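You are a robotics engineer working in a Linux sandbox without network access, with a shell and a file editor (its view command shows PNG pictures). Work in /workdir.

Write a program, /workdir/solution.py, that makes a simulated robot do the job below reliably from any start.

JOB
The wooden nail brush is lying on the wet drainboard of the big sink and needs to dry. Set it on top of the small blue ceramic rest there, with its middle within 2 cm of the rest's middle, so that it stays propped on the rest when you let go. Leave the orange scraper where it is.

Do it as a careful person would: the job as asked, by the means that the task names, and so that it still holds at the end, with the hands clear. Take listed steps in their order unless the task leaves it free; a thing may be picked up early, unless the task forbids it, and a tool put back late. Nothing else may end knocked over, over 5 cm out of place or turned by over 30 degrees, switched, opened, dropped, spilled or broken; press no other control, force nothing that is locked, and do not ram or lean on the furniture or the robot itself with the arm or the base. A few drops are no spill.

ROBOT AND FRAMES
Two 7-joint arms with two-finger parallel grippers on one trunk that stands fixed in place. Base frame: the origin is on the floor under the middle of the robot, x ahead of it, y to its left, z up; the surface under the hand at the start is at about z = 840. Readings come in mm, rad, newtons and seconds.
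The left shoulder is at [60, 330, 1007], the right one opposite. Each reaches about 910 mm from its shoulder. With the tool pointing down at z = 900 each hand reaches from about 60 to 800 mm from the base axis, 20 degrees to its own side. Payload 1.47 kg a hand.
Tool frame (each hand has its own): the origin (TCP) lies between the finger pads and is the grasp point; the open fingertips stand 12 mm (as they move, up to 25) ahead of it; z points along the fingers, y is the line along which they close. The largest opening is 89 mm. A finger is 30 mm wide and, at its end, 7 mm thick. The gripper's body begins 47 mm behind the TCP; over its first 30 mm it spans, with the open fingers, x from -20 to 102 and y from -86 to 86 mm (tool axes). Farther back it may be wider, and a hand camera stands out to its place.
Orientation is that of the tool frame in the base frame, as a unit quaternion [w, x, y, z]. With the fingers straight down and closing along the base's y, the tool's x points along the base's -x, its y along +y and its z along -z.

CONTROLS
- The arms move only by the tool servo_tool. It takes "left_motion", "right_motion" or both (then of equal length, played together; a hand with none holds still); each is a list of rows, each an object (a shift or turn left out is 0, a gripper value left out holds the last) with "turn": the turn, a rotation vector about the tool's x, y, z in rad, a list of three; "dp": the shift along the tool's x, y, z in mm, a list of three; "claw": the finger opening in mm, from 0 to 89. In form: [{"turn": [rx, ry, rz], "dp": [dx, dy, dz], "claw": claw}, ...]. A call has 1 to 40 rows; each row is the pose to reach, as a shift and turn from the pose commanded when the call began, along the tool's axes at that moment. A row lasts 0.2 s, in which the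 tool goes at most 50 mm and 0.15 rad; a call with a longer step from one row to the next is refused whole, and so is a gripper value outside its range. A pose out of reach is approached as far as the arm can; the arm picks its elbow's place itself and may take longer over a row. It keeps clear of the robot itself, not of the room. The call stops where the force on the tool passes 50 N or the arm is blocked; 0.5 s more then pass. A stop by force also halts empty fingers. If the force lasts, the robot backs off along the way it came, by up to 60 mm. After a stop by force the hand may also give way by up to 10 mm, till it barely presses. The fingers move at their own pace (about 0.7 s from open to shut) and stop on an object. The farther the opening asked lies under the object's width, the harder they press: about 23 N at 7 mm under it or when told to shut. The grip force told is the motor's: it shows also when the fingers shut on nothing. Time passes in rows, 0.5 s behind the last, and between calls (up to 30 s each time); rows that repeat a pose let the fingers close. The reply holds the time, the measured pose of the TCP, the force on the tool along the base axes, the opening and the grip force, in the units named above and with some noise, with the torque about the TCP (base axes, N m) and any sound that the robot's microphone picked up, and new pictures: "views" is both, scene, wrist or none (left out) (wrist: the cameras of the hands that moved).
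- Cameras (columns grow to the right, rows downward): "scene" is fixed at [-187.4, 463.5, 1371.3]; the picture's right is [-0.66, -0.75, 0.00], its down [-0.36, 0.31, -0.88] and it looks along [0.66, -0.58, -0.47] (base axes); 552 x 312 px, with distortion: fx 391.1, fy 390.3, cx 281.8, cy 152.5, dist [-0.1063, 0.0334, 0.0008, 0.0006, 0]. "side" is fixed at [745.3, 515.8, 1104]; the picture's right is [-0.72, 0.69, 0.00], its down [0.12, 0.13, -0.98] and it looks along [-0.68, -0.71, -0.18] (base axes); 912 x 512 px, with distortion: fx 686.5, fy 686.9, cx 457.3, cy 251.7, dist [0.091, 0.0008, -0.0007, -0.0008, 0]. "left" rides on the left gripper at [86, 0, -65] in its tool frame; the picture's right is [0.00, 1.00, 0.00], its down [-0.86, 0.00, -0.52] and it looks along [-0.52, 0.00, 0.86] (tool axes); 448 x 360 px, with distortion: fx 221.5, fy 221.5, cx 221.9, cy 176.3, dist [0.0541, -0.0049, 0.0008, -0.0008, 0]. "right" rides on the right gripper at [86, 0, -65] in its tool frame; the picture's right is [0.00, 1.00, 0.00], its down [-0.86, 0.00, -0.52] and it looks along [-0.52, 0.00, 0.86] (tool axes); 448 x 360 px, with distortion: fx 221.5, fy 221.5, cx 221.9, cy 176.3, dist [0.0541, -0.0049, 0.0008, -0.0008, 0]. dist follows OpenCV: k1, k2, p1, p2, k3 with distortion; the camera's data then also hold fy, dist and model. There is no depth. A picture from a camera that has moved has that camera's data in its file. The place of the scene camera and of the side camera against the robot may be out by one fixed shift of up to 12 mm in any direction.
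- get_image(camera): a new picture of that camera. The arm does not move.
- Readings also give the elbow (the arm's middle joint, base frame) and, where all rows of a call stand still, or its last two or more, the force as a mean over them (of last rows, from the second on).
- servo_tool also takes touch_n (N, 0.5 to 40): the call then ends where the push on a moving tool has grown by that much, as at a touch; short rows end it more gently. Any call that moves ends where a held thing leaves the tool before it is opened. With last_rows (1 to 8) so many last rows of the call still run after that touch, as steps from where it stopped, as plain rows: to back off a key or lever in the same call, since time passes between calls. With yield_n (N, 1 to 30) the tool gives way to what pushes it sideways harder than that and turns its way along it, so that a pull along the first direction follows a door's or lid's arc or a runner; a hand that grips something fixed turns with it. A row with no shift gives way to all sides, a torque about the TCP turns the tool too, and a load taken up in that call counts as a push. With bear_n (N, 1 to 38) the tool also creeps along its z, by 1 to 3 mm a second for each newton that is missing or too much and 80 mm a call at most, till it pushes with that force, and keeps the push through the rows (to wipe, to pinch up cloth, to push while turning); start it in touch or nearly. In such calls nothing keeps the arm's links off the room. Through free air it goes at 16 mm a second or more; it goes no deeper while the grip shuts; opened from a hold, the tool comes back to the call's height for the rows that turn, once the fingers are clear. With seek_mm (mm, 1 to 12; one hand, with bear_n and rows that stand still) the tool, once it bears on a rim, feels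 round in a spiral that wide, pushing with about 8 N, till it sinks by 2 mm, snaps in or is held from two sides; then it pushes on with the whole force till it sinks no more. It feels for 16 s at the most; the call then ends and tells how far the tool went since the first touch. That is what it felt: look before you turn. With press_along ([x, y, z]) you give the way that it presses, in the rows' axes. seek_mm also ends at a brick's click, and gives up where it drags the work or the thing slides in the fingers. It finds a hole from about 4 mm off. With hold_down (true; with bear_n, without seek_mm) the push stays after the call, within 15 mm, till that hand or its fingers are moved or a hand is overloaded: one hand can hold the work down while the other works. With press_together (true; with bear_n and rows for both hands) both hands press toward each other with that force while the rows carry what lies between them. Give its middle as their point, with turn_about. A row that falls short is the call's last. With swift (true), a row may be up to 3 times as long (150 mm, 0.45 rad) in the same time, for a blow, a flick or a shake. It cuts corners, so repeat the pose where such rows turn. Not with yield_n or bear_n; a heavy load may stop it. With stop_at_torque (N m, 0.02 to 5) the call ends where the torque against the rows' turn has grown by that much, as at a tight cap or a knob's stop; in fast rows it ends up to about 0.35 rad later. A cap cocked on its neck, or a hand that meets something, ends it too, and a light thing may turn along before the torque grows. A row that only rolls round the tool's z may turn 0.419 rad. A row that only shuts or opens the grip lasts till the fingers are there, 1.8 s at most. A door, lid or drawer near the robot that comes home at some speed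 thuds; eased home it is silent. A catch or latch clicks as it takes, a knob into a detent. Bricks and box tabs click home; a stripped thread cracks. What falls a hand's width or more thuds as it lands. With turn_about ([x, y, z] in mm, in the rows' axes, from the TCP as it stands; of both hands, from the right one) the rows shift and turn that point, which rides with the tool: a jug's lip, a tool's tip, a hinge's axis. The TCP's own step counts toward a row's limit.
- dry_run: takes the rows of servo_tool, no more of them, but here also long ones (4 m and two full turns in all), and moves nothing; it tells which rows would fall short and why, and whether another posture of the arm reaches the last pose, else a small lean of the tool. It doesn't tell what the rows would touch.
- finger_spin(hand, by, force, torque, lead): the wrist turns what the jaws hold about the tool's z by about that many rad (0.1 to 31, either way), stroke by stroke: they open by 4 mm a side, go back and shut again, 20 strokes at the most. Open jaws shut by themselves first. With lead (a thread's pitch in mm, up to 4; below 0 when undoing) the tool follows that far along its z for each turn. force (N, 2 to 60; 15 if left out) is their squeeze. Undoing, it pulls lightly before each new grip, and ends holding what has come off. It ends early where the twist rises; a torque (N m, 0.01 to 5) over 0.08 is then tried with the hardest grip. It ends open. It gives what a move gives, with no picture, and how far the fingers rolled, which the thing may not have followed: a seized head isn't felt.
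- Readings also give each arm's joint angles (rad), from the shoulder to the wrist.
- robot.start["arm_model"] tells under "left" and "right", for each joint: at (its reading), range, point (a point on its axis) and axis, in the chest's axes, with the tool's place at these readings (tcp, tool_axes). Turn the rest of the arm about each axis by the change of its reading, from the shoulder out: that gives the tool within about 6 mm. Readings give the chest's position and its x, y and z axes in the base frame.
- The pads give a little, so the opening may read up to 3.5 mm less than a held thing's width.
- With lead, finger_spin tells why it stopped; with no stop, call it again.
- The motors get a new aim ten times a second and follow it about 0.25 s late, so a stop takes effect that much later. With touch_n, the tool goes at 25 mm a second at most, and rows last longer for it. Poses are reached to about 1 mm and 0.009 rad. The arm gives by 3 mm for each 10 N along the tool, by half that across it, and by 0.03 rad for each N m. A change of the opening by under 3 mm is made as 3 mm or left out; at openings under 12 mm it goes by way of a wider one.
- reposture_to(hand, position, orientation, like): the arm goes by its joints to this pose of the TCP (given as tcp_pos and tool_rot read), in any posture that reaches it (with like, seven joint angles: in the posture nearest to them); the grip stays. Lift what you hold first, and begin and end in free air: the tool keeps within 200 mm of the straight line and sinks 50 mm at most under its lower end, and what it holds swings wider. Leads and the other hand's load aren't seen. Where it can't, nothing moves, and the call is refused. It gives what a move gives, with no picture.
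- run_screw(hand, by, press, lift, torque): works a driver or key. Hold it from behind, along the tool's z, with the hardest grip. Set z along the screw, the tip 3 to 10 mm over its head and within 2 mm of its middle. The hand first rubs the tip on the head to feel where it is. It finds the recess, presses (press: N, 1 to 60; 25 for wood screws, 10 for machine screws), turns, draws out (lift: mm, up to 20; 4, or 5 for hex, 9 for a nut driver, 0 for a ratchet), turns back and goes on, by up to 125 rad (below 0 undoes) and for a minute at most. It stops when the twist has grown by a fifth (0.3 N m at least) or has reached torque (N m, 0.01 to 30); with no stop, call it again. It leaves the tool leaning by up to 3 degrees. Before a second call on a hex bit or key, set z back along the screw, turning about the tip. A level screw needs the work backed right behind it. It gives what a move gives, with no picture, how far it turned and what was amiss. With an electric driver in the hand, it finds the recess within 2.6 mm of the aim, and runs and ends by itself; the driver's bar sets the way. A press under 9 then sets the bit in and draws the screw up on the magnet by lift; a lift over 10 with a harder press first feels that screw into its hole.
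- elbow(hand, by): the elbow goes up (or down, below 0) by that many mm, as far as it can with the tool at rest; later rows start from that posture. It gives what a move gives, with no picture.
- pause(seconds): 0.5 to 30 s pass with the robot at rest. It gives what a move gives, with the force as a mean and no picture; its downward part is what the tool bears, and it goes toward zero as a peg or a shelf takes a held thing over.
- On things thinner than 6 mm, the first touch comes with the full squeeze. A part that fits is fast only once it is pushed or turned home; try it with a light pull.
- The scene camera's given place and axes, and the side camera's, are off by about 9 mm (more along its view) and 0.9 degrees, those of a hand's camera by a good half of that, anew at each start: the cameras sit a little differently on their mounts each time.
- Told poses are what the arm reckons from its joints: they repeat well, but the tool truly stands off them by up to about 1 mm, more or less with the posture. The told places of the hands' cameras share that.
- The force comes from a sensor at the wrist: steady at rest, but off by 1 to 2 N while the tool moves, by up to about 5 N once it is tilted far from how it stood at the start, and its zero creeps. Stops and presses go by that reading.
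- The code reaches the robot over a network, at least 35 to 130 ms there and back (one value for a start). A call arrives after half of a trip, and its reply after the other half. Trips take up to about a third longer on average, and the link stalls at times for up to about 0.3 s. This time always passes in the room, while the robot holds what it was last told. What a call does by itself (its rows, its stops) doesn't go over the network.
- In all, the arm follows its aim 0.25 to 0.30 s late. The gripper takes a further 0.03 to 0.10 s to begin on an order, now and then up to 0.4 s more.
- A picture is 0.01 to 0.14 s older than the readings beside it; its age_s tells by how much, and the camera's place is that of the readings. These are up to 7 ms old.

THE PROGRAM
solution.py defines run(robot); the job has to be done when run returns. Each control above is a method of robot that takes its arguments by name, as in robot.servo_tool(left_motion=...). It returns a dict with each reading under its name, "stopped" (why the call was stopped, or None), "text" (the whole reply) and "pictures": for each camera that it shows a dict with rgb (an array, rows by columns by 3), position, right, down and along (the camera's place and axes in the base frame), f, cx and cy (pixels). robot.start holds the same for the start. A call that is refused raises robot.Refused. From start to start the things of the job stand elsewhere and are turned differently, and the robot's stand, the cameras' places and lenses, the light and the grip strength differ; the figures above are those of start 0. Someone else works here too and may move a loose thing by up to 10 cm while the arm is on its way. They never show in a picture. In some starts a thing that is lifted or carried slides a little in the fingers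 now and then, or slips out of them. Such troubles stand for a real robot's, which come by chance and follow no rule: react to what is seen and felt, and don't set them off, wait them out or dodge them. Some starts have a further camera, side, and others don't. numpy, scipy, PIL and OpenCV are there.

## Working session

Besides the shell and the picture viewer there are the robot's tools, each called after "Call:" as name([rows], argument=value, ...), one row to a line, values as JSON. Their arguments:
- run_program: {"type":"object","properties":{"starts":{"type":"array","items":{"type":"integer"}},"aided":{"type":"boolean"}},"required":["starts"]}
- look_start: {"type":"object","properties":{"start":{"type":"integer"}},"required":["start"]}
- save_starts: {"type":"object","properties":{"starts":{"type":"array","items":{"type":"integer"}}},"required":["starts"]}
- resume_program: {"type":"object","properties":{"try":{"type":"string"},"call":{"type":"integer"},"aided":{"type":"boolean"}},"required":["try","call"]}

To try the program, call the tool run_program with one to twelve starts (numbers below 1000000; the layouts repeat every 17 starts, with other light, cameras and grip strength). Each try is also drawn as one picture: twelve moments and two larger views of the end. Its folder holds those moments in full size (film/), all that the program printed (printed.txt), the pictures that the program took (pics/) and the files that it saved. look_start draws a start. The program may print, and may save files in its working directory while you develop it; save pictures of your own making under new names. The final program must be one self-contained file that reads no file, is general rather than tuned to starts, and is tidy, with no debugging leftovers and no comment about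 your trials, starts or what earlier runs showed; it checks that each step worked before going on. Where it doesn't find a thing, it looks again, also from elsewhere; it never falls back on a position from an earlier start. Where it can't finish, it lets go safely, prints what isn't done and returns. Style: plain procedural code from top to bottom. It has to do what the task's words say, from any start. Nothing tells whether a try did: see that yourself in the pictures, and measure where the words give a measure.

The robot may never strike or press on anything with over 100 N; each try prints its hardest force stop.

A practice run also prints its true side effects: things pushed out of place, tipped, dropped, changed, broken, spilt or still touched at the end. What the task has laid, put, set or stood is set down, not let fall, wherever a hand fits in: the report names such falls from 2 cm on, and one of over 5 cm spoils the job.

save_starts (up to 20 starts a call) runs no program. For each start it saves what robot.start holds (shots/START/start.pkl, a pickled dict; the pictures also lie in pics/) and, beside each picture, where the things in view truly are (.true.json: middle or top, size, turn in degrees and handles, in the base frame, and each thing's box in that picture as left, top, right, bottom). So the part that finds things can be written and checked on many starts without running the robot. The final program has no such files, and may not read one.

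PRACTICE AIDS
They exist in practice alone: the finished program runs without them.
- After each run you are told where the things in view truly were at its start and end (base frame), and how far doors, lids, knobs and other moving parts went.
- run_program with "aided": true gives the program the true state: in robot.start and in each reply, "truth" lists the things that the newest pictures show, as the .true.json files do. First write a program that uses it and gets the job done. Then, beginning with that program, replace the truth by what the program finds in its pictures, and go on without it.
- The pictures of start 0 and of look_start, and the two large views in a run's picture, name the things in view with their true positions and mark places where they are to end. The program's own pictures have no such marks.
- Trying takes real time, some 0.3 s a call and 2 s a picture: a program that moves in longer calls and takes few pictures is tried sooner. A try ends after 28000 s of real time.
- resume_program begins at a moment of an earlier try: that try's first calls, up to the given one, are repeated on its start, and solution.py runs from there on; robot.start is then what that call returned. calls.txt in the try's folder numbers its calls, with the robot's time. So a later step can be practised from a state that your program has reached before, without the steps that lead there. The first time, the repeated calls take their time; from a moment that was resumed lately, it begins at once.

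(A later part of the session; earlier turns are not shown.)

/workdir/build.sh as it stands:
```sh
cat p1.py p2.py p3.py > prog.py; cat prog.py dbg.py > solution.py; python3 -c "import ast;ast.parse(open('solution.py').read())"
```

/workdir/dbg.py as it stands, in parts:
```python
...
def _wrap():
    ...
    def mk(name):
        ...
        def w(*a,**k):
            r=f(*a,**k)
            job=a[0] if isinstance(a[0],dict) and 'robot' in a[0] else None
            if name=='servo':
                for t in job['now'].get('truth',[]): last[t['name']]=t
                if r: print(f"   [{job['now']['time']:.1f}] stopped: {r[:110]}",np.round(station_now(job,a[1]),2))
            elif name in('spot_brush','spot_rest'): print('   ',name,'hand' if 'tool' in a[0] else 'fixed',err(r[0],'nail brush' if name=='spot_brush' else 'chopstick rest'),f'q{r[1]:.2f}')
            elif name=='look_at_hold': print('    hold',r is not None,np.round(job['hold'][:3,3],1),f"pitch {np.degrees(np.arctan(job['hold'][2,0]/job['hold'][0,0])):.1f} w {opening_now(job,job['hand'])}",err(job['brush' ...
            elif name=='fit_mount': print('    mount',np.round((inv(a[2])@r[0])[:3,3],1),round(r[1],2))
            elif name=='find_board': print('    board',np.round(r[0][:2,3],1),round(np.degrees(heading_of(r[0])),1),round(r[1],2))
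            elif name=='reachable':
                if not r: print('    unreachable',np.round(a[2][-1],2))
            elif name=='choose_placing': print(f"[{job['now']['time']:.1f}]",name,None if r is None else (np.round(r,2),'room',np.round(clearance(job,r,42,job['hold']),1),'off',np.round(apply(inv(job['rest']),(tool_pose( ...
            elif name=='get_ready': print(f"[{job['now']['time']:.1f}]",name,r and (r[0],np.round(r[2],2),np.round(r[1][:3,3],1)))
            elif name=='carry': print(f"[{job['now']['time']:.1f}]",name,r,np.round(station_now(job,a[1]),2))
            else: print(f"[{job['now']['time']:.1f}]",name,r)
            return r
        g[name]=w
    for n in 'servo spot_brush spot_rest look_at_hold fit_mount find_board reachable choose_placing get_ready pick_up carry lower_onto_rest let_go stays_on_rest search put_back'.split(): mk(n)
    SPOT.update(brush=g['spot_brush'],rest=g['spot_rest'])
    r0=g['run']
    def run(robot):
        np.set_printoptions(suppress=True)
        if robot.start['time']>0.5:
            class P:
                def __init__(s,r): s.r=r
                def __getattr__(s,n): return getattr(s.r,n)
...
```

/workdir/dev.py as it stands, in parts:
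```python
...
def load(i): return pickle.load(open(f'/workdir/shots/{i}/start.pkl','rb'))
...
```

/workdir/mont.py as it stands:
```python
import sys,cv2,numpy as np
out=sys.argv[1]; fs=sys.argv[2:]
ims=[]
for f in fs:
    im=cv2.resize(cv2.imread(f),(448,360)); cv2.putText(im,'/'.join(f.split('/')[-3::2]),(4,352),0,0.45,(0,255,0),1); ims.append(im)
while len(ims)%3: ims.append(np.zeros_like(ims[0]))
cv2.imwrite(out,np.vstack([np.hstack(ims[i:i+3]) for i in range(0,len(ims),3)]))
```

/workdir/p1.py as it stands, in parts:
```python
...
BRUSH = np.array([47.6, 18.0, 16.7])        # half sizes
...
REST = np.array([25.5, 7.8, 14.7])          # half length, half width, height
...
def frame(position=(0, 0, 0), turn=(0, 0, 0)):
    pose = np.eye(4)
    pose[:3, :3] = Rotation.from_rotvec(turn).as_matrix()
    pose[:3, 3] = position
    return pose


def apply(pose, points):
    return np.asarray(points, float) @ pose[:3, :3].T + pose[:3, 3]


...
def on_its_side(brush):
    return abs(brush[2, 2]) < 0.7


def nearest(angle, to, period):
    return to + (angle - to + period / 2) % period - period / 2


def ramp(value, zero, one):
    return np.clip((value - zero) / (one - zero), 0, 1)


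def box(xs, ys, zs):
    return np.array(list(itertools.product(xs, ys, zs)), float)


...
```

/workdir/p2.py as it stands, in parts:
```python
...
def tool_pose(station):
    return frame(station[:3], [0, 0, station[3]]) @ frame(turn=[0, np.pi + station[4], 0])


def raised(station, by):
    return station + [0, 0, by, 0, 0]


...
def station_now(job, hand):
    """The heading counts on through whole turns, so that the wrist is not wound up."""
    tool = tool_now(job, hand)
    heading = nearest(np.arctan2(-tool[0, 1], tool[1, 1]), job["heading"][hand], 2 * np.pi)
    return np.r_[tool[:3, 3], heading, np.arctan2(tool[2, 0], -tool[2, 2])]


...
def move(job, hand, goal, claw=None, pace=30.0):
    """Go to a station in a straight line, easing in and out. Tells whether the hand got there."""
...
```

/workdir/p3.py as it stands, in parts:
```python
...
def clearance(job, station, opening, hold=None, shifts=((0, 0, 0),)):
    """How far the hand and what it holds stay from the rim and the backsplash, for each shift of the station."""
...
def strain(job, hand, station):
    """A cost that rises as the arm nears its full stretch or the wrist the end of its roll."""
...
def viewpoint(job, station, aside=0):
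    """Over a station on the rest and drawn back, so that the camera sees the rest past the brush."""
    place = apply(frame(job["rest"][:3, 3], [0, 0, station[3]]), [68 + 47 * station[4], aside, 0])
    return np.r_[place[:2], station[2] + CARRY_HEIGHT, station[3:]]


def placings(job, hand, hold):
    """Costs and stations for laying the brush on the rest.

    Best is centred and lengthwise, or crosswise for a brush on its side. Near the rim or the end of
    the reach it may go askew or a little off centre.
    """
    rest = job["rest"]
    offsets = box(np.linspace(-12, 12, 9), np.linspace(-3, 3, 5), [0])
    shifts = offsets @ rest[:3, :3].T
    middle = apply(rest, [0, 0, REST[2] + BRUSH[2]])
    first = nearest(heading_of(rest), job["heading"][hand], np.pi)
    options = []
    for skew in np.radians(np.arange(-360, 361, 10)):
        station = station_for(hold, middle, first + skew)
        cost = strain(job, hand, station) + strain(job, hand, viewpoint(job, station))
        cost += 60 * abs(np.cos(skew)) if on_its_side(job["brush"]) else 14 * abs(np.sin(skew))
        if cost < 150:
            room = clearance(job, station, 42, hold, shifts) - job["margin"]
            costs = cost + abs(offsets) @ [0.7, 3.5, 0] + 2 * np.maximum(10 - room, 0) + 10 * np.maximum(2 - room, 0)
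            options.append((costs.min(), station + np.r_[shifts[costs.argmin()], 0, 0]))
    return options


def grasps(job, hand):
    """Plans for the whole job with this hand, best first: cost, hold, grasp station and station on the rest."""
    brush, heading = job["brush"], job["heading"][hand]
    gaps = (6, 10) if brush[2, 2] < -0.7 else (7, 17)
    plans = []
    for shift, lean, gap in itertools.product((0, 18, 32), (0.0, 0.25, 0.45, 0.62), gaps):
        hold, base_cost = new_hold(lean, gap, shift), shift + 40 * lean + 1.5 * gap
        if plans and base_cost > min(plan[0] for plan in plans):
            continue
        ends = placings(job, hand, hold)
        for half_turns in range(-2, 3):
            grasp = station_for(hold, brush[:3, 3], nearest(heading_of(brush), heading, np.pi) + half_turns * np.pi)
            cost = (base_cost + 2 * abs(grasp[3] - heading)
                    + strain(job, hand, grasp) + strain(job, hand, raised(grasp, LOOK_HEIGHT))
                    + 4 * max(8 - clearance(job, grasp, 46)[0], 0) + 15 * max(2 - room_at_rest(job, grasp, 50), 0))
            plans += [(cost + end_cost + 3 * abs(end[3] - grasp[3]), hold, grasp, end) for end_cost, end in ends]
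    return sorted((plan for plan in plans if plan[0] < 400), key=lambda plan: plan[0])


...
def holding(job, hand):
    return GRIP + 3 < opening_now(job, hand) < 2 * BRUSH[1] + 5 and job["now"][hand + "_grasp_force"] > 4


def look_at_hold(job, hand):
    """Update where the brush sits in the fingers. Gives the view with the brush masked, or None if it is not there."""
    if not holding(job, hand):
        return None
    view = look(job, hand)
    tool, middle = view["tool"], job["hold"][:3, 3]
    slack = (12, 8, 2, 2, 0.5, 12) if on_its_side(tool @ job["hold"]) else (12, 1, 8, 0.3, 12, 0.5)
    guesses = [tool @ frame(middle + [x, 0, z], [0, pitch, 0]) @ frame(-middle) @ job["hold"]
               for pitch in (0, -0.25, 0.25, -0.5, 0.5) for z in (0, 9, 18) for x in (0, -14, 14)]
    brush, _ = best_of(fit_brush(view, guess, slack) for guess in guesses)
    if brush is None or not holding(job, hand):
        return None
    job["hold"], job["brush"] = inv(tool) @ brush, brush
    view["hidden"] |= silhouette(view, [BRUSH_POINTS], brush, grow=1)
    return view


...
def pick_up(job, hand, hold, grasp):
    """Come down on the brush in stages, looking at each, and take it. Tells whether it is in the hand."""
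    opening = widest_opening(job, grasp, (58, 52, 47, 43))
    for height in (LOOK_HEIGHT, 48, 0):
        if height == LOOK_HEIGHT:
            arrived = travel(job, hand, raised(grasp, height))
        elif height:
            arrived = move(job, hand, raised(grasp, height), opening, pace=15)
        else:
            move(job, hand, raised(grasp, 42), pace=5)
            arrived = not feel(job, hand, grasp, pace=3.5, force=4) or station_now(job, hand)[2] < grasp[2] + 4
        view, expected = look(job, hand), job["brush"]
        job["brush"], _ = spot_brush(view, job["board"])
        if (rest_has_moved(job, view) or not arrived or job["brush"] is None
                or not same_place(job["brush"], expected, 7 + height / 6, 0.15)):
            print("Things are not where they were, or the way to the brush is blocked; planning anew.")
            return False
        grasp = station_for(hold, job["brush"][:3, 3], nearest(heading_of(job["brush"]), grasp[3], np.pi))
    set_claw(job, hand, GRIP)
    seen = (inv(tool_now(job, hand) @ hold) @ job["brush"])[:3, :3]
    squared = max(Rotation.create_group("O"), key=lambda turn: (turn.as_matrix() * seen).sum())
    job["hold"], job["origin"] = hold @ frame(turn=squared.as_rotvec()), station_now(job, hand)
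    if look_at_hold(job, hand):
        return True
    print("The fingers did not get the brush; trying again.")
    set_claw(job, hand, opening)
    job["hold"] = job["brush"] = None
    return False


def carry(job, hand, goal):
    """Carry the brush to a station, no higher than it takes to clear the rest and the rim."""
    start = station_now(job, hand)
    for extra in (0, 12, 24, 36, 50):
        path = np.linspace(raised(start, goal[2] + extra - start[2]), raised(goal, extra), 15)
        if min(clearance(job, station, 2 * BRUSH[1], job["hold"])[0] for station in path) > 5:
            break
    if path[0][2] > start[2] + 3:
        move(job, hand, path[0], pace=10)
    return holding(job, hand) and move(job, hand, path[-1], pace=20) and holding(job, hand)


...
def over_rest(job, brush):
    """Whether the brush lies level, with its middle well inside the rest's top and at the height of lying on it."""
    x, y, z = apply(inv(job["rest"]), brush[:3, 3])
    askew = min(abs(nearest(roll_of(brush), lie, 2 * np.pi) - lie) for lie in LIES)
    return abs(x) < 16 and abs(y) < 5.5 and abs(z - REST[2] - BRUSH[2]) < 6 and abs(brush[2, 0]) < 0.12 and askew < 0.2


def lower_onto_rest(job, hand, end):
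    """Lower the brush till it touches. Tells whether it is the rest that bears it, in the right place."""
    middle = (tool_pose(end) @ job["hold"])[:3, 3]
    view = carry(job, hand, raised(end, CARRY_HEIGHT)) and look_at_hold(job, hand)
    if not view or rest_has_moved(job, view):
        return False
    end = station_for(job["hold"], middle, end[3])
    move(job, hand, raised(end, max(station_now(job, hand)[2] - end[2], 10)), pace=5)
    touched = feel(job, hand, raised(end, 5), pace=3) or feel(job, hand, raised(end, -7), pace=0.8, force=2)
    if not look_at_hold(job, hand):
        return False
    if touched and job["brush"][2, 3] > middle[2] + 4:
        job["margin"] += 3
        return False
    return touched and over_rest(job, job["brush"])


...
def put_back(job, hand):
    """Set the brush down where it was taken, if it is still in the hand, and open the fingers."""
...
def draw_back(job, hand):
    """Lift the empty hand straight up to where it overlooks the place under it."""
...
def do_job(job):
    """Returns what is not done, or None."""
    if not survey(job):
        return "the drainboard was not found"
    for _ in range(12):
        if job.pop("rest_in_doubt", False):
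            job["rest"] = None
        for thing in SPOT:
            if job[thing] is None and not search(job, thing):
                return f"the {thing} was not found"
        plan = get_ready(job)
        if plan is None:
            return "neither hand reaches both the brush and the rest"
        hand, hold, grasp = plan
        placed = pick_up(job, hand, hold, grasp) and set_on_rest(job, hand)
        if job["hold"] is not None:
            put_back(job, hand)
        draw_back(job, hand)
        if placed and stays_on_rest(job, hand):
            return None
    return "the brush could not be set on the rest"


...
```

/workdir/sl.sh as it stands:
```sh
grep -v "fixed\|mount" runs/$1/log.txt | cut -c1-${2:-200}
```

```bash
cd /workdir && ls shots/0 shots/0/pics; python3 - <<'E'
import json,glob,numpy as np
for s in range(17):
    things={}
    for f in glob.glob(f'shots/{s}/pics/*.true.json'):
        d=json.load(open(f))
        L=d if isinstance(d,list) else d.get('things',d)
        for t in L: things[t['name']]=t
    if s==0:
        for t in things.values(): print({k:v for k,v in t.items() if k!='box'})
    b,r=things['nail brush'],things['chopstick rest']
    sc=[t for n,t in things.items() if 'scrap' in n]
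    c=np.array(b['centre']);rr=np.array(r['centre'])
    print(s,'brush',c,b['yaw'],'rest',rr,r['yaw'],'d',round(np.linalg.norm((c-rr)[:2])),[ (t['centre'],round(np.linalg.norm((np.array(t['centre'])-c)[:2])),round(np.linalg.norm((np.array(t['centre'])-rr)[:2]))) for t in sc])
E
ls runs; cat runs/014_start16/printed.txt | head -30
```

```text
shots/0:
pics
start.pkl

shots/0/pics:
000_left.json
000_left.png
000_left.true.json
000_right.json
000_right.png
000_right.true.json
000_scene.json
000_scene.png
000_scene.true.json
000_side.json
000_side.png
000_side.true.json
{'name': 'nail brush', 'centre': [333.0, -35.0, 857.0], 'size': [95.0, 36.0, 34.0], 'yaw': -180.0, 'tilt': 0, 'foot_top_z': [840.0, 874.0]}
{'name': 'chopstick rest', 'centre': [359.0, 134.0, 847.0], 'size': [52.0, 16.0, 15.0], 'yaw': -17.0, 'tilt': 0, 'foot_top_z': [840.0, 855.0]}
{'name': 'dough scraper', 'centre': [549.0, 20.0, 841.0], 'size': [120.0, 80.0, 3.0], 'yaw': 180.0, 'tilt': 0, 'foot_top_z': [840.0, 843.0]}
0 brush [333. -35. 857.] -180.0 rest [359. 134. 847.] -17.0 d 171 [([549.0, 20.0, 841.0], 223, 222)]
1 brush [563.  84. 857.] -180.0 rest [426. 144. 847.] -40.0 d 150 [([526.0, 20.0, 841.0], 74, 159)]
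2 brush [374.  77. 857.] 180.0 rest [549. 113. 847.] 86.0 d 179 [([620.0, 125.0, 841.0], 251, 72)]
3 brush [509.  35. 857.] 180.0 rest [ 294. -130.  847.] -79.0 d 271 [([570.0, 144.0, 841.0], 125, 389)]
4 brush [540.   7. 857.] -180.0 rest [647. 116. 847.] -162.0 d 153 [([660.0, 20.0, 841.0], 121, 97)]
5 brush [284. 230. 857.] 180.0 rest [309. 167. 847.] 4.0 d 68 [([570.0, 212.0, 841.0], 287, 265)]
6 brush [656. 186. 857.] 180.0 rest [455. 136. 847.] -175.0 d 207 [([661.0, 70.0, 841.0], 116, 216)]
7 brush [524. 145. 857.] 180.0 rest [ 525. -126.  847.] -1.0 d 271 [([581.0, -30.0, 841.0], 184, 111)]
8 brush [614.  31. 857.] -180.0 rest [359.  74. 847.] -111.0 d 259 []
9 brush [ 659. -110.  857.] 180.0 rest [ 428. -145.  847.] -36.0 d 234 [([683.0, -30.0, 841.0], 84, 280)]
10 brush [421.  97. 857.] 180.0 rest [310.  63. 847.] 17.0 d 116 [([464.0, -30.0, 841.0], 134, 180)]
11 brush [345. 124. 857.] -180.0 rest [541. -38. 847.] -165.0 d 254 [([570.0, 52.0, 841.0], 236, 95)]
12 brush [337.  -1. 857.] 180.0 rest [ 386. -187.  847.] 6.0 d 192 [([481.0, -30.0, 841.0], 147, 184)]
13 brush [411.  13. 857.] 180.0 rest [602. -75. 847.] -6.0 d 210 [([682.0, 20.0, 841.0], 271, 124)]
14 brush [537. 110. 857.] 135.0 rest [ 501. -132.  847.] 75.0 d 245 []
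15 brush [350. -95. 857.] 180.0 rest [819. -94. 847.] -115.0 d 469 []
16 brush [428. 181. 857.] -180.0 rest [377.  64. 847.] -104.0 d 128 [([570.0, -74.0, 841.0], 292, 237)]
002_start0
003_start0
003_start10
003_start13
003_start2
004_start12
004_start14
004_start3
005_start11
005_start6
006_start0
006_start1
007_start0
008_start12
008_start14
008_start15
008_start16
008_start3
008_start5
009_start0
010_start0
011_start16
012_start0
013_start16
014_start16
015_start0
The brush lies on the rest.
```

```bash
cd /workdir && sh sl.sh 013_start16 | head -60; echo; sh sl.sh 012_start0 | head -90
```

```text
    board [224.  225.5] -0.3 0.61
    spot_brush hand [419.1 219.6 866.3] h-10.0 roll80.4 pitch-6.3 ERR [-17.9  37.6   9.3] -4.0 truetilt 180 q0.54
    spot_brush hand [437.  182.5 857.4] h-6.2 roll-179.2 pitch-0.3 ERR [0.  0.5 0.4] -0.2 truetilt 180 q1.02
    spot_rest hand None q0.00
    spot_rest hand [376.5  64.9 840. ] h76.4 roll-0.0 pitch0.0 ERR [-0.5  0.9  0.3] 0.4 truetilt 0 q0.89
    board [225.5 224. ] 0.0 0.62
    spot_brush hand [433.1 176.9 858.3] h-2.7 roll-179.6 pitch1.5 ERR [-3.9 -5.1  1.3] 3.3 truetilt 180 q0.86
    spot_rest hand [376.5  63.  840. ] h77.0 roll-0.0 pitch-0.0 ERR [-0.5 -1.   0.3] 1.0 truetilt 0 q0.84
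[39.6] get_ready ('right', array([433.11, 176.9 , 871.62,  -0.05,  -0.  ]), array([ 0. ,  0. , 13.3]))
    spot_brush hand [437.6 181.7 856.5] h-6.4 roll179.6 pitch0.4 ERR [ 0.6 -0.3 -0.5] -0.4 truetilt 180 q1.00
    spot_rest hand [376.9  63.  839.8] h76.6 roll-0.0 pitch0.0 ERR [-0.1 -1.   0.1] 0.6 truetilt 0 q0.78
    spot_brush hand [437.6 182.1 857.4] h-6.2 roll179.9 pitch-0.7 ERR [0.6 0.1 0.4] -0.2 truetilt 180 q0.93
    spot_rest hand [380.   72.2 839.9] h75.9 roll-0.0 pitch0.0 ERR [3.  8.2 0.2] -0.1 truetilt 0 q0.44
    spot_brush hand [430.8 182.8 857.6] h-6.3 roll179.7 pitch-0.1 ERR [-6.2  0.8  0.6] -0.3 truetilt 180 q0.61
    spot_rest hand None q0.00
    hold True [-1.1  0.1 23.9] pitch -20.2 w 35.9 [438.3 182.  847.5] h-6.4 roll179.6 pitch-20.1 ERR [ 1.3  0.  -9.5] -0.4 truetilt 180
[58.0] pick_up True
[58.0] choose_placing (array([379.  ,  71.97, 893.2 ,  -1.81,  -0.35]), 'room', array([126.8]), 'off', array([ 0. , -0. , 31.4]), 'phi', 0)
[66.2] carry True [364.5   12.6  909.5   -1.8   -0.36]
    hold True [-0.2 -0.  23.5] pitch -10.9 w 35.9 [362.2   4.9 887.8] h-103.4 roll179.9 pitch9.7 ERR [-0.8 -3.1 -5.2] -0.4 truetilt 159
    spot_rest hand [376.7  61.8 840.9] h75.8 roll0.0 pitch0.0 ERR [-0.3 -2.2  1.2] -0.2 truetilt 0 q0.81
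[66.9] choose_placing (array([377.84,  66.29, 895.35,  -1.82,  -0.19]), 'room', array([125.1]), 'off', array([-0. ,  0. , 31.4]), 'phi', 0)
[70.2] carry True [377.6   66.5  911.3   -1.82  -0.19]
    hold True [-0.1  0.  25.9] pitch -16.1 w 35.9 [376.4  61.4 886.3] h-104.1 roll-179.7 pitch-5.3 ERR [-0.6 -2.6 -7.7] -0.1 truetilt 169
    spot_rest hand None q0.00
   [77.6] stopped: stopped in row 9 (right hand): the force on the tool changed by as much as was asked; the commanded pose now l [378.7   68.9  897.4   -1.82  -0.28]
    hold True [-0.2  0.  25.9] pitch -14.1 w 35.9 [376.9  61.7 872.6] h-104.1 roll179.9 pitch1.9 ERR [-0.1 -3.3 -7.4] -0.1 truetilt 164
[78.4] lower_onto_rest True
[82.4] let_go True
    spot_brush hand [376.4  63.  871.8] h74.9 roll-178.7 pitch0.3 ERR [ 0.4 -0.  -0.2] -0.1 truetilt 180 q0.88
    spot_rest hand None q0.00
[90.0] stays_on_rest True
The brush lies on the rest.

    board [ 252.5 -213.5] -70.7 0.13
    board [282. 221.] 0.3 0.64
    spot_brush hand [402.6 -35.4 856.8] h-0.4 roll76.4 pitch-0.1 ERR [-0.4 -1.4 -0.2] -0.4 truetilt 77 q0.77
    spot_brush hand None q0.00
    spot_brush hand [403.3 -36.7 855.1] h0.3 roll81.5 pitch1.0 ERR [ 0.3 -2.7 -1.9] 0.3 truetilt 77 q1.05
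    spot_rest hand None q0.00
    spot_rest hand None q0.00
    spot_rest hand [357.7 133.  840. ] h-16.0 roll-0.0 pitch0.0 ERR [-1.3 -1.   0.3] 1.0 truetilt 0 q0.96
    board [282. 221.] 0.3 0.7
    spot_brush hand [402.9 -36.  853.3] h1.7 roll80.3 pitch5.9 ERR [-0.1 -2.  -3.7] 1.7 truetilt 77 q1.01
    spot_rest hand [359.5 132.4 839.9] h-16.6 roll-0.0 pitch0.0 ERR [ 0.5 -1.6  0.2] 0.4 truetilt 0 q0.83
[58.0] get_ready ('left', array([402.9 , -35.96, 867.63,   0.03,  -0.  ]), array([ 0. ,  0. , 14.3]))
    spot_brush hand [402.7 -35.3 856.9] h-0.2 roll76.5 pitch-0.3 ERR [-0.3 -1.3 -0.1] -0.2 truetilt 77 q0.86
    spot_rest hand [358.5 132.1 839.9] h-16.0 roll-0.0 pitch-0.0 ERR [-0.5 -1.9  0.2] 1.0 truetilt 0 q0.55
    spot_brush hand [402.3 -35.  857.3] h-0.1 roll76.6 pitch-0.3 ERR [-0.7 -1.   0.3] -0.1 truetilt 77 q0.83
    spot_rest hand None q0.00
    spot_brush hand [399.9 -34.5 860.8] h-0.1 roll80.2 pitch-3.7 ERR [-3.1 -0.5  3.8] -0.1 truetilt 77 q0.84
    spot_rest hand None q0.00
    hold True [ 0.8  0.1 12.1] pitch -2.0 w 34.0 [401.2 -35.3 859.6] h-0.4 roll90.6 pitch-1.6 ERR [-1.8 -0.3  1.6] -0.4 truetilt 91
[76.0] pick_up True
[76.0] choose_placing (array([359.75, 132.75, 883.46,   1.28,  -0.03]), 'room', array([53.7]), 'off', array([ 0. ,  0. , 31.4]), 'phi', -90)
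   [81.8] stopped: stopped in row 11 (left hand): the held thing left the tool; the commanded pose is now the measured one [384.6  137.6  899.6    0.96  -0.02]
[81.8] carry False [384.6  137.6  899.6    0.96  -0.02]
    hold False [ 0.8  0.1 12.1] pitch -2.0 w 23.2 [401.2 -35.3 859.6] h-0.4 roll90.6 pitch-1.6 ERR [  26.2 -161.3    2.6] -55.4 truetilt 77
The brush has slipped out of the fingers; looking for it.
[83.2] put_back None
    spot_brush hand [374.2 126.  857.4] h54.7 roll76.6 pitch-1.4 ERR [ 0.2 -0.   0.4] -0.3 truetilt 77 q0.94
    spot_brush hand None q0.00
[89.8] search True
[89.8] get_ready ('left', array([374.25, 125.98, 881.74,   0.95,  -0.  ]), array([ 0. ,  0. , 24.3]))
    spot_brush hand [374.9 126.2 856.3] h54.7 roll76.6 pitch1.1 ERR [ 0.9  0.2 -0.7] -0.3 truetilt 77 q0.81
    spot_rest hand [338.7 149.4 839.9] h-5.4 roll-0.0 pitch-0.0 ERR [ 0.7 -1.6  0.2] 0.6 truetilt 0 q0.86
Things are not where they were, or the way to the brush is blocked; planning anew.
[94.2] pick_up False
[96.6] get_ready ('left', array([374.93, 126.15, 880.59,   0.95,  -0.  ]), array([ 0. ,  0. , 24.3]))
    spot_brush hand [374.1 125.6 858.3] h54.4 roll77.1 pitch-2.3 ERR [ 0.1 -0.4  1.3] -0.6 truetilt 77 q0.86
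    spot_rest hand [338.6 149.2 840. ] h-6.2 roll-0.0 pitch-0.0 ERR [ 0.6 -1.8  0.3] -0.2 truetilt 0 q0.80
    spot_brush hand [374.1 125.9 858.1] h54.7 roll76.7 pitch-0.8 ERR [ 0.1 -0.1  1.1] -0.3 truetilt 77 q0.92
    spot_rest hand [339.2 149.6 840. ] h-5.7 roll-0.0 pitch-0.0 ERR [ 1.2 -1.4  0.3] 0.3 truetilt 0 q0.56
    spot_brush hand [372.1 124.3 862. ] h54.8 roll80.7 pitch-4.4 ERR [-1.9 -1.7  5. ] -0.2 truetilt 77 q0.85
    spot_rest hand None q0.00
    hold True [ 0.7 -0.4 23.9] pitch -1.9 w 35.2 [374.  125.1 859.7] h54.5 roll84.2 pitch-1.9 ERR [-1.  -0.9  1.7] -0.5 truetilt 83
[112.3] pick_up True
[112.3] choose_placing (array([338.24, 149.2 , 895.24,   1.46,  -0.03]), 'room', array([42.8]), 'off', array([ 0. , -0. , 31.4]), 'phi', -90)
   [115.6] stopped: stopped in row 3 (left hand): the held thing left the tool; the commanded pose is now the measured one [373.9  125.8  910.2    0.95   0.  ]
[115.6] carry False [373.9  125.8  910.2    0.95   0.  ]
    hold False [ 0.7 -0.4 23.9] pitch -1.9 w 26.0 [374.  125.1 859.7] h54.5 roll84.2 pitch-1.9 ERR [-2.  -2.9  1.7] -1.5 truetilt 90
The brush has slipped out of the fingers; looking for it.
[117.2] put_back None
    spot_brush hand [376.8 127.9 855.2] h55.9 roll86.9 pitch4.0 ERR [ 0.8 -0.1 -2.8] -0.1 truetilt 90 q1.00
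    spot_brush hand None q0.00
[122.4] search True
[122.4] get_ready ('left', array([376.77, 127.89, 879.5 ,   0.98,  -0.  ]), array([ 0. ,  0. , 24.3]))
    spot_brush hand [376.4 128.  856.7] h56.0 roll86.6 pitch0.7 ERR [ 0.4  0.  -1.3] 0.0 truetilt 90 q1.00
    spot_rest hand [338.  150.5 840. ] h-4.8 roll-0.0 pitch-0.0 ERR [ 0.  -0.5  0.3] 0.2 truetilt 0 q0.74
    spot_brush hand [377.9 128.2 853.4] h55.9 roll81.2 pitch5.2 ERR [ 1.9  0.2 -4.6] -0.1 truetilt 90 q0.92
    spot_rest hand [338.2 150.4 839.8] h-5.2 roll-0.0 pitch-0.0 ERR [ 0.2 -0.6  0.1] -0.2 truetilt 0 q0.63
    spot_brush hand [375.  127.1 859.6] h56.0 roll89.6 pitch-1.6 ERR [-1.  -0.9  1.6] 0.0 truetilt 90 q0.93
    spot_rest hand None q0.00
    hold True [ 1.9  0.3 20.8] pitch -1.4 w 34.0 [377.3 125.9 859.6] h55.9 roll89.5 pitch-1.5 ERR [-0.7 -1.1  1.6] -0.1 truetilt 90
[140.5] pick_up True
[140.5] choose_placing (array([338.47, 151.82, 892.21,   1.49,  -0.03]), 'room', array([42.9]), 'off', array([ 0. ,  0. , 31.4]), 'phi', -90)
[145.9] carry True [344.   217.   908.1    1.48  -0.02]
    hold True [ 2.   0.3 20.5] pitch -1.5 w 34.0 [343.5 215.5 887.6] h85.0 roll89.9 pitch-0.1 ERR [-0.5 -1.5  1.6] -0.0 truetilt 90
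    spot_rest hand [337.6 150.4 839.2] h-2.2 roll0.0 pitch0.0 ERR [-0.4  0.4 -0.5] 0.8 truetilt 0 q0.86
[146.7] choose_placing (array([337.94, 151.83, 891.08,   1.53,  -0.03]), 'room', array([42.7]), 'off', array([ 0. ,  0. , 31.4]), 'phi', -90)
[150.4] carry True [337.2  151.2  906.9    1.53  -0.03]
    hold True [ 2.   0.3 20.4] pitch -1.5 w 34.0 [337.  150.2 886.4] h87.7 roll89.1 pitch0.0 ERR [-1.  -0.8  1.4] -0.3 truetilt 89
    spot_rest hand None q0.00
   [156.5] stopped: stopped in row 4 (left hand): the force on the tool changed by as much as was asked; the commanded pose now li [337.9  151.3  895.4    1.53  -0.02]
    hold True [ 2.   0.3 20.4] pitch -1.5 w 34.0 [337.6 149.6 874.9] h87.7 roll89.5 pitch-0.3 ERR [-0.4 -1.4  1.9] -0.3 truetilt 90
[157.4] lower_onto_rest False
[157.4] choose_placing (array([337.96, 151.81, 891.06,   1.53,  -0.03]), 'room', array([42.8]), 'off', array([ 0. ,  0. , 31.4]), 'phi', -90)
[161.8] carry True [339.9  217.6  906.6    1.53  -0.03]
    hold True [ 2.   0.3 20.5] pitch -1.5 w 34.0 [339.9 215.8 886.3] h87.6 roll89.2 pitch0.1 ERR [-1.1 -1.2  2.3] -0.4 truetilt 90
    spot_rest hand [337.8 151.1 839.1] h-2.8 roll0.0 pitch-0.0 ERR [-0.2  1.1 -0.6] 0.2 truetilt 0 q0.93
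[162.6] choose_placing (array([338.19, 152.49, 891.07,   1.52,  -0.03]), 'room', array([42.9]), 'off', array([-0. ,  0. , 31.4]), 'phi', 90)
[165.7] carry True [338.6  152.3  906.8    1.52  -0.02]
    hold True [ 2.   0.3 20.5] pitch -1.4 w 34.0 [338.1 151.2 886.2] h87.2 roll89.7 pitch-0.1 ERR [-0.9 -1.8  2.2] 0.2 truetilt 90
    spot_rest hand None q0.00
   [171.7] stopped: stopped in row 4 (left hand): the force on the tool changed by as much as was asked; the commanded pose now li [338.3  152.1  895.2    1.52  -0.03]
    hold True [ 2.   0.3 20.4] pitch -1.5 w 34.0 [338.4 151.7 875. ] h87.2 roll89.8 pitch-0.1 ERR [-0.6 -1.3  2. ] 0.2 truetilt 90
[172.5] lower_onto_rest False
[172.5] choose_placing (array([338.21, 152.47, 891.01,   1.52,  -0.03]), 'room', array([42.9]), 'off', array([-0. ,  0. , 31.4]), 'phi', 90)
[176.6] carry True [316.1  218.7  907.     1.52  -0.03]
    hold True [ 2.   0.3 20.4] pitch -1.5 w 34.0 [315.8 216.8 886.7] h87.3 roll89.8 pitch-0.1 ERR [-0.2 -1.2  1.7] 0.3 truetilt 90
    spot_rest hand [338.2 151.  839.4] h-2.7 roll0.0 pitch0.0 ERR [ 0.2  1.  -0.3] 0.3 truetilt 0 q0.82
[177.4] choose_placing (array([338.61, 152.4 , 891.28,   1.52,  -0.03]), 'room', array([43.3]), 'off', array([ 0. ,  0. , 31.4]), 'phi', -90)
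[180.7] carry True [338.4  152.6  907.2    1.52  -0.03]
    hold True [ 2.   0.3 20.5] pitch -1.5 w 34.0 [338.  151.1 886.5] h86.8 roll89.2 pitch-0.1 ERR [-1.  -0.9  1.5] -0.2 truetilt 89
```

```bash
cd /workdir && ls runs/013_start16/pics | head -80; cat runs/013_start16/calls.txt | cut -c1-150 | sed -n 20,70p; cat t4.py
```

```text
030_right.json
030_right.png
031_left.json
031_left.png
031_right.json
031_right.png
031_scene.json
031_scene.png
036_right.json
036_right.png
040_right.json
040_right.png
043_right.json
043_right.png
047_right.json
047_right.png
049_right.json
049_right.png
055_right.json
055_right.png
058_right.json
058_right.png
063_right.json
063_right.png
066_right.json
066_right.png
072_right.json
072_right.png
20 26.7 s servo_tool
21 27.9 s servo_tool
22 28.6 s servo_tool
23 29.6 s servo_tool
24 30.4 s servo_tool
25 36.2 s servo_tool
26 36.3 s dry_run
27 38.8 s servo_tool
28 39.6 s servo_tool
29 42.0 s dry_run
30 43.8 s servo_tool
31 44.5 s servo_tool
32 47.3 s servo_tool
33 48.0 s servo_tool
34 50.4 s servo_tool
35 53.6 s servo_tool
36 54.3 s servo_tool
37 57.2 s servo_tool
38 58.0 s servo_tool
39 60.3 s dry_run
40 61.6 s servo_tool
41 66.2 s servo_tool
42 66.9 s servo_tool
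43 69.0 s dry_run
44 70.2 s servo_tool
45 71.0 s servo_tool
46 73.9 s servo_tool
47 75.2 s servo_tool
48 77.6 s servo_tool
49 78.4 s servo_tool
50 81.7 s servo_tool
51 82.4 s servo_tool
52 84.2 s servo_tool
53 85.6 s servo_tool
54 87.2 s servo_tool
55 89.3 s pause
56 90.0 s servo_tool
57 92.4 s servo_tool
58 93.1 s servo_tool
from p1 import *
import pickle,sys,time,dev
np.set_printoptions(suppress=True)
def rep(tag,v,B,t):
    t0=time.time(); p,q=spot_brush(v,B)
    print(tag,'None' if p is None else f"err {np.round(p[:3,3]-t['centre'],1)} dyaw {np.degrees(nearest(heading_of(p)-np.radians(t['yaw']),0,np.pi)):.1f} zax {np.round(p[:3,2],2)} q {q:.2f}",'true tilt',t['tilt'],f"{time.time()-t0:.1f}s")
    return p
for r in sys.argv[1:]:
    V=pickle.load(open(f'runs/{r}/views.pkl','rb')); ims=[]
    for k,d in enumerate(V):
        v=make_view(d['pic']); v.update({k:d[k] for k in('pose','hidden') if k in d})
        t=[x for x in d['truth'] if x['name']=='nail brush'][0]
        p=rep(f'{r} {k}',v,d['board'],t)
        c=project(v,np.array(t['centre'],float)); s=int(160*v['f']/norm(v['pose'][:3,3]-t['centre']))
        im=d['pic']['rgb'][...,::-1].copy()
        if p is not None:
            for sh,col in((WOOD_SHAPE,(0,255,0)),(BRISTLE_SHAPE,(0,0,255))): cv2.drawContours(im,cv2.findContours(silhouette(v,sh,p),0,1)[0],-1,col,1)
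        m=(np.stack([v['bristly'],v['wood'],v['wood']],-1)*255).astype(np.uint8)
        ims.append(np.hstack([cv2.resize(cv2.getRectSubPix(i,(s,s),tuple(map(float,c))),(200,200)) for i in(im,m)]))
    cv2.imwrite(f'v/{r}.png',np.vstack([np.hstack(ims[i:i+3]) for i in range(0,15,3)]))
```

```bash
cd /workdir && python3 mont.py v/back.png runs/013_start16/pics/0{47,49,55,58,63,66}_right.png
```

```text
(no output)
```

View /workdir/v/back.png

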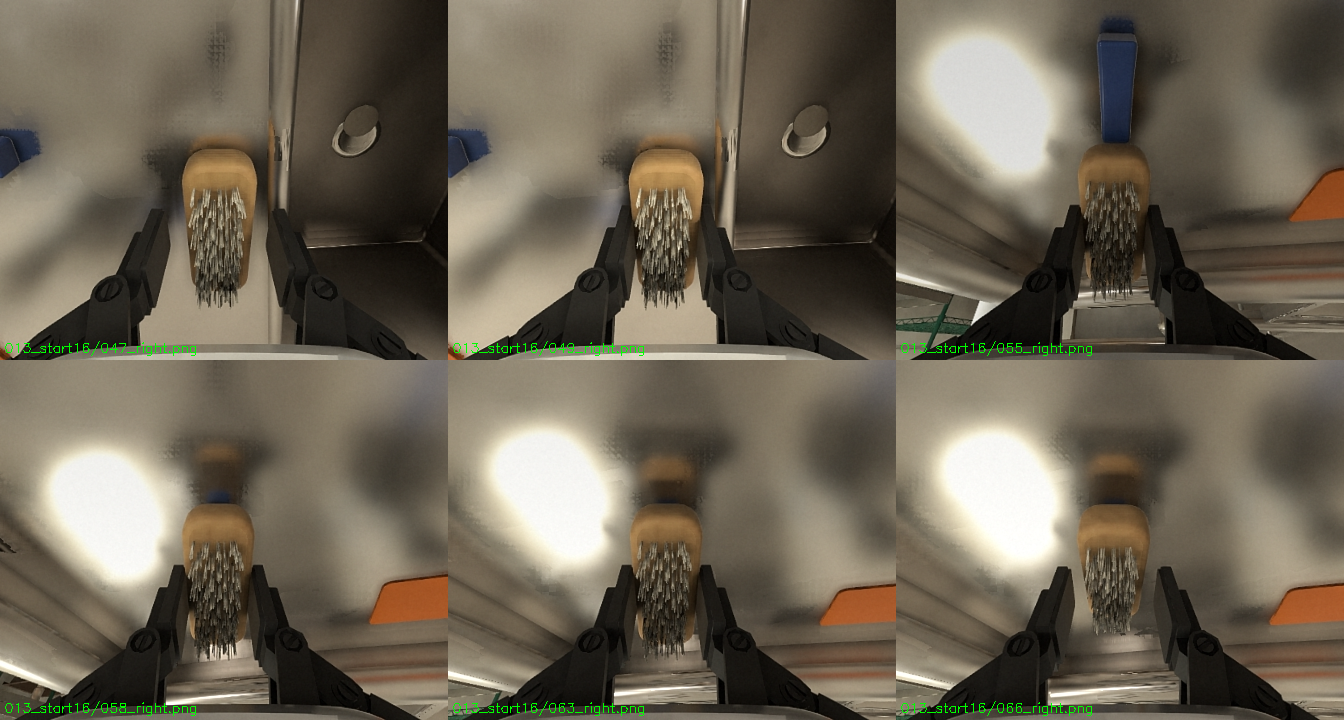

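```bash
cd /workdir && cp p1.py p1_v2.py && cp p2.py p2_v2.py && cp p3.py p3_v2.py && python3 - <<'E'
import re
p1=open('p1.py').read(); p3=open('p3.py').read()
def rep(s,a,b):
    assert s.count(a)==1,(s.count(a),a)
    return s.replace(a,b)
p1=rep(p1,'''    return abs(brush[2, 2]) < 0.7
''','''    return abs(brush[2, 2]) < 0.7


def on_its_back(brush):
    return brush[2, 2] < -0.7


def half_height(brush):
    return BRUSH[1] if on_its_side(brush) else BRUSH[2]
''')
p3=rep(p3,"gaps = (6, 10) if brush[2, 2] < -0.7 else (7, 17)","gaps = (6, 10) if on_its_back(brush) else (7, 17)")
p3=rep(p3,'''    tool, middle = view["tool"], job["hold"][:3, 3]
    slack = (12, 8, 2, 2, 0.5, 12) if on_its_side(tool @ job["hold"]) else (12, 1, 8, 0.3, 12, 0.5)
    guesses = [tool @ frame(middle + [x, 0, z], [0, pitch, 0]) @ frame(-middle) @ job["hold"]
               for pitch in (0, -0.25, 0.25, -0.5, 0.5) for z in (0, 9, 18) for x in (0, -14, 14)]
''','''    tool, middle = view["tool"], job["hold"][:3, 3]
    slack, pitches = (12, 1, 8, 0.3, 12, 0.5), (0, -0.25, 0.25, -0.5, 0.5)
    if on_its_side(tool @ job["hold"]):
        slack = (12, 8, 2, 2, 0.5, 12)
    elif on_its_back(tool @ job["hold"]):       # the bristles hide the far end, and with it the pitch
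        slack, pitches = (6, 1, 4, 0.3, 0.3, 0.5), (0,)
    guesses = [tool @ frame(middle + [x, 0, z], [0, pitch, 0]) @ frame(-middle) @ job["hold"]
               for pitch in pitches for z in (0, 9, 18) for x in (0, -14, 14)]
''')
p3=rep(p3,"    middle = apply(rest, [0, 0, REST[2] + BRUSH[2]])\n",'    middle = apply(rest, [0, 0, REST[2] + half_height(job["brush"])])\n')
p3=rep(p3,"abs(z - REST[2] - BRUSH[2]) < 6","abs(z - REST[2] - half_height(brush)) < 6")
p3=rep(p3,'job["brush"][2, 3] > middle[2] + 4:','job["brush"][2, 3] > middle[2] + 5:')
p3=rep(p3,"7 + height / 6, 0.15","9 + height / 7, 0.15")
p3=rep(p3,'''def placings(job, hand, hold):''','''def basin_risk(job, station, hold):
    """A cost for holding the brush near the edge of the basin."""
    return max(apply(inv(job["board"]) @ tool_pose(station), hold[:3, 3])[1] + 50, 0)


def rest_risk(job, station, hold):
    """A cost for holding the brush over the rest."""
    spine = apply(tool_pose(station) @ hold, box((-35, 0, 35), [0], [0]))
    return max(55 - norm((spine - job["rest"][:3, 3])[:, :2], axis=1).min(), 0)


def choose_route(job, hand, goal):
    """The stations of a level way to the goal that keeps off the rim and, if it can, off the rest and the basin."""
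    start, hold, options = station_now(job, hand), job["hold"], []
    across = np.array([start[1] - goal[1], goal[0] - start[0], 0, 0, 0]) / max(norm((goal - start)[:2]), 100)
    for extra, aside in itertools.product((0, 12, 24, 36, 50), (0, 50, -50, 100, -100)):
        first, last = raised(start, goal[2] + extra - start[2]), raised(goal, extra)
        between = (first + last) / 2 + aside * across
        path = np.vstack([np.linspace(first, between, 8, endpoint=False), np.linspace(between, last, 8)])
        room = min(clearance(job, station, 2 * BRUSH[1], hold)[0] for station in path)
        risk = np.mean([rest_risk(job, station, hold) + 2 * basin_risk(job, station, hold) for station in path])
        cost = 20 * max(5 - room, 0) + extra + risk + 0.06 * abs(aside) + bool(aside) * strain(job, hand, between)
        options.append((cost, [first, between, last] if aside else [first, last]))
    return min(options, key=lambda option: option[0])[1]


def placings(job, hand, hold):''')
p3=rep(p3,'''        cost = strain(job, hand, station) + strain(job, hand, viewpoint(job, station))
''','''        view = viewpoint(job, station)
        cost = strain(job, hand, station) + strain(job, hand, view) + 0.7 * basin_risk(job, view, hold)
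''')
p3=rep(p3,'''def carry(job, hand, goal):
    """Carry the brush to a station, no higher than it takes to clear the rest and the rim."""
    start = station_now(job, hand)
    for extra in (0, 12, 24, 36, 50):
        path = np.linspace(raised(start, goal[2] + extra - start[2]), raised(goal, extra), 15)
        if min(clearance(job, station, 2 * BRUSH[1], job["hold"])[0] for station in path) > 5:
            break
    if path[0][2] > start[2] + 3:
        move(job, hand, path[0], pace=10)
    return holding(job, hand) and move(job, hand, path[-1], pace=20) and holding(job, hand)
''','''def carry(job, hand, goal):
    """Carry the brush to a station, no higher than it takes to clear the rest and the rim."""
    lifted, *route = choose_route(job, hand, goal)
    if lifted[2] > station_now(job, hand)[2] + 3:
        move(job, hand, lifted, pace=10)
    return all(holding(job, hand) and move(job, hand, station, pace=20) for station in route) and holding(job, hand)
''')
p3=rep(p3,'''        if job["hold"] is not None:
            put_back(job, job["hand"])
    if job["hand"]:
        draw_back(job, job["hand"])
        move(job, job["hand"], raised(station_now(job, job["hand"]), 30))
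''','''        if job["hold"] is not None:
            put_back(job, job["hand"])
        if job["hand"]:
            draw_back(job, job["hand"])
''')
open('p1.py','w').write(p1); open('p3.py','w').write(p3)
d=open('dbg.py').read()
d=rep(d,"            elif name=='carry':","            elif name=='choose_route': print('    route',[np.round(s[:3]).tolist() for s in r])\n            elif name=='carry':")
d=rep(d,"stays_on_rest search","stays_on_rest choose_route search")
open('dbg.py','w').write(d)
E
sh build.sh
```

```text
(no output)
```

Call:
resume_program(try="008_start16", call=23, aided=true)

```text
start 16: the program ran to its end; ended at 84 s after 35 calls; force stops 0; side effects: none; picture: runs/016_start16/film.png
truly, at the start (base frame, mm): nail brush middle [428.0, 181.0, 857.0], turned -180.0 degrees; chopstick rest middle [377.0, 64.0, 847.0], turned -104.0 degrees; dough scraper middle [570.0, -74.0, 841.0], turned 180.0 degrees
truly, at the end (base frame, mm): nail brush middle [378.0, 65.0, 872.0], turned 76.0 degrees; chopstick rest middle [377.0, 64.0, 847.0], turned -104.0 degrees; dough scraper middle [570.0, -74.0, 841.0], turned 180.0 degrees
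truly, parts that move: sanitize bay drain poppet slides from 0 (shut) to 22 (open) mm: -0 at the start, -0 to -0 on the way, -0 at the end
The brush lies on the rest.
```

Call:
resume_program(try="009_start0", call=27, aided=true)

```text
start 0: the program ran to its end; ended at 187 s after 95 calls; force stops 0; side effects: none; picture: runs/017_start0/film.png
truly, at the start (base frame, mm): nail brush middle [333.0, -35.0, 857.0], turned -180.0 degrees; chopstick rest middle [359.0, 134.0, 847.0], turned -17.0 degrees; dough scraper middle [549.0, 20.0, 841.0], turned 180.0 degrees
truly, at the end (base frame, mm): nail brush middle [359.0, 133.0, 873.0], turned -108.0 degrees; chopstick rest middle [359.0, 134.0, 847.0], turned -17.0 degrees; dough scraper middle [549.0, 20.0, 841.0], turned 180.0 degrees
Things are not where they were, or the way to the brush is blocked; planning anew.
Things are not where they were, or the way to the brush is blocked; planning anew.
Things are not where they were, or the way to the brush is blocked; planning anew.
Things are not where they were, or the way to the brush is blocked; planning anew.
Things are not where they were, or the way to the brush is blocked; planning anew.
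Things are not where they were, or the way to the brush is blocked; planning anew.
Things are not where they were, or the way to the brush is blocked; planning anew.
Things are not where they were, or the way to the brush is blocked; planning anew.
Things are not where they were, or the way to the brush is blocked; planning anew.
Things are not where they were, or the way to the brush is blocked; planning anew.
Things are not where they were, or the way to the brush is blocked; planning anew.
Not done: the brush could not be set on the rest.
```

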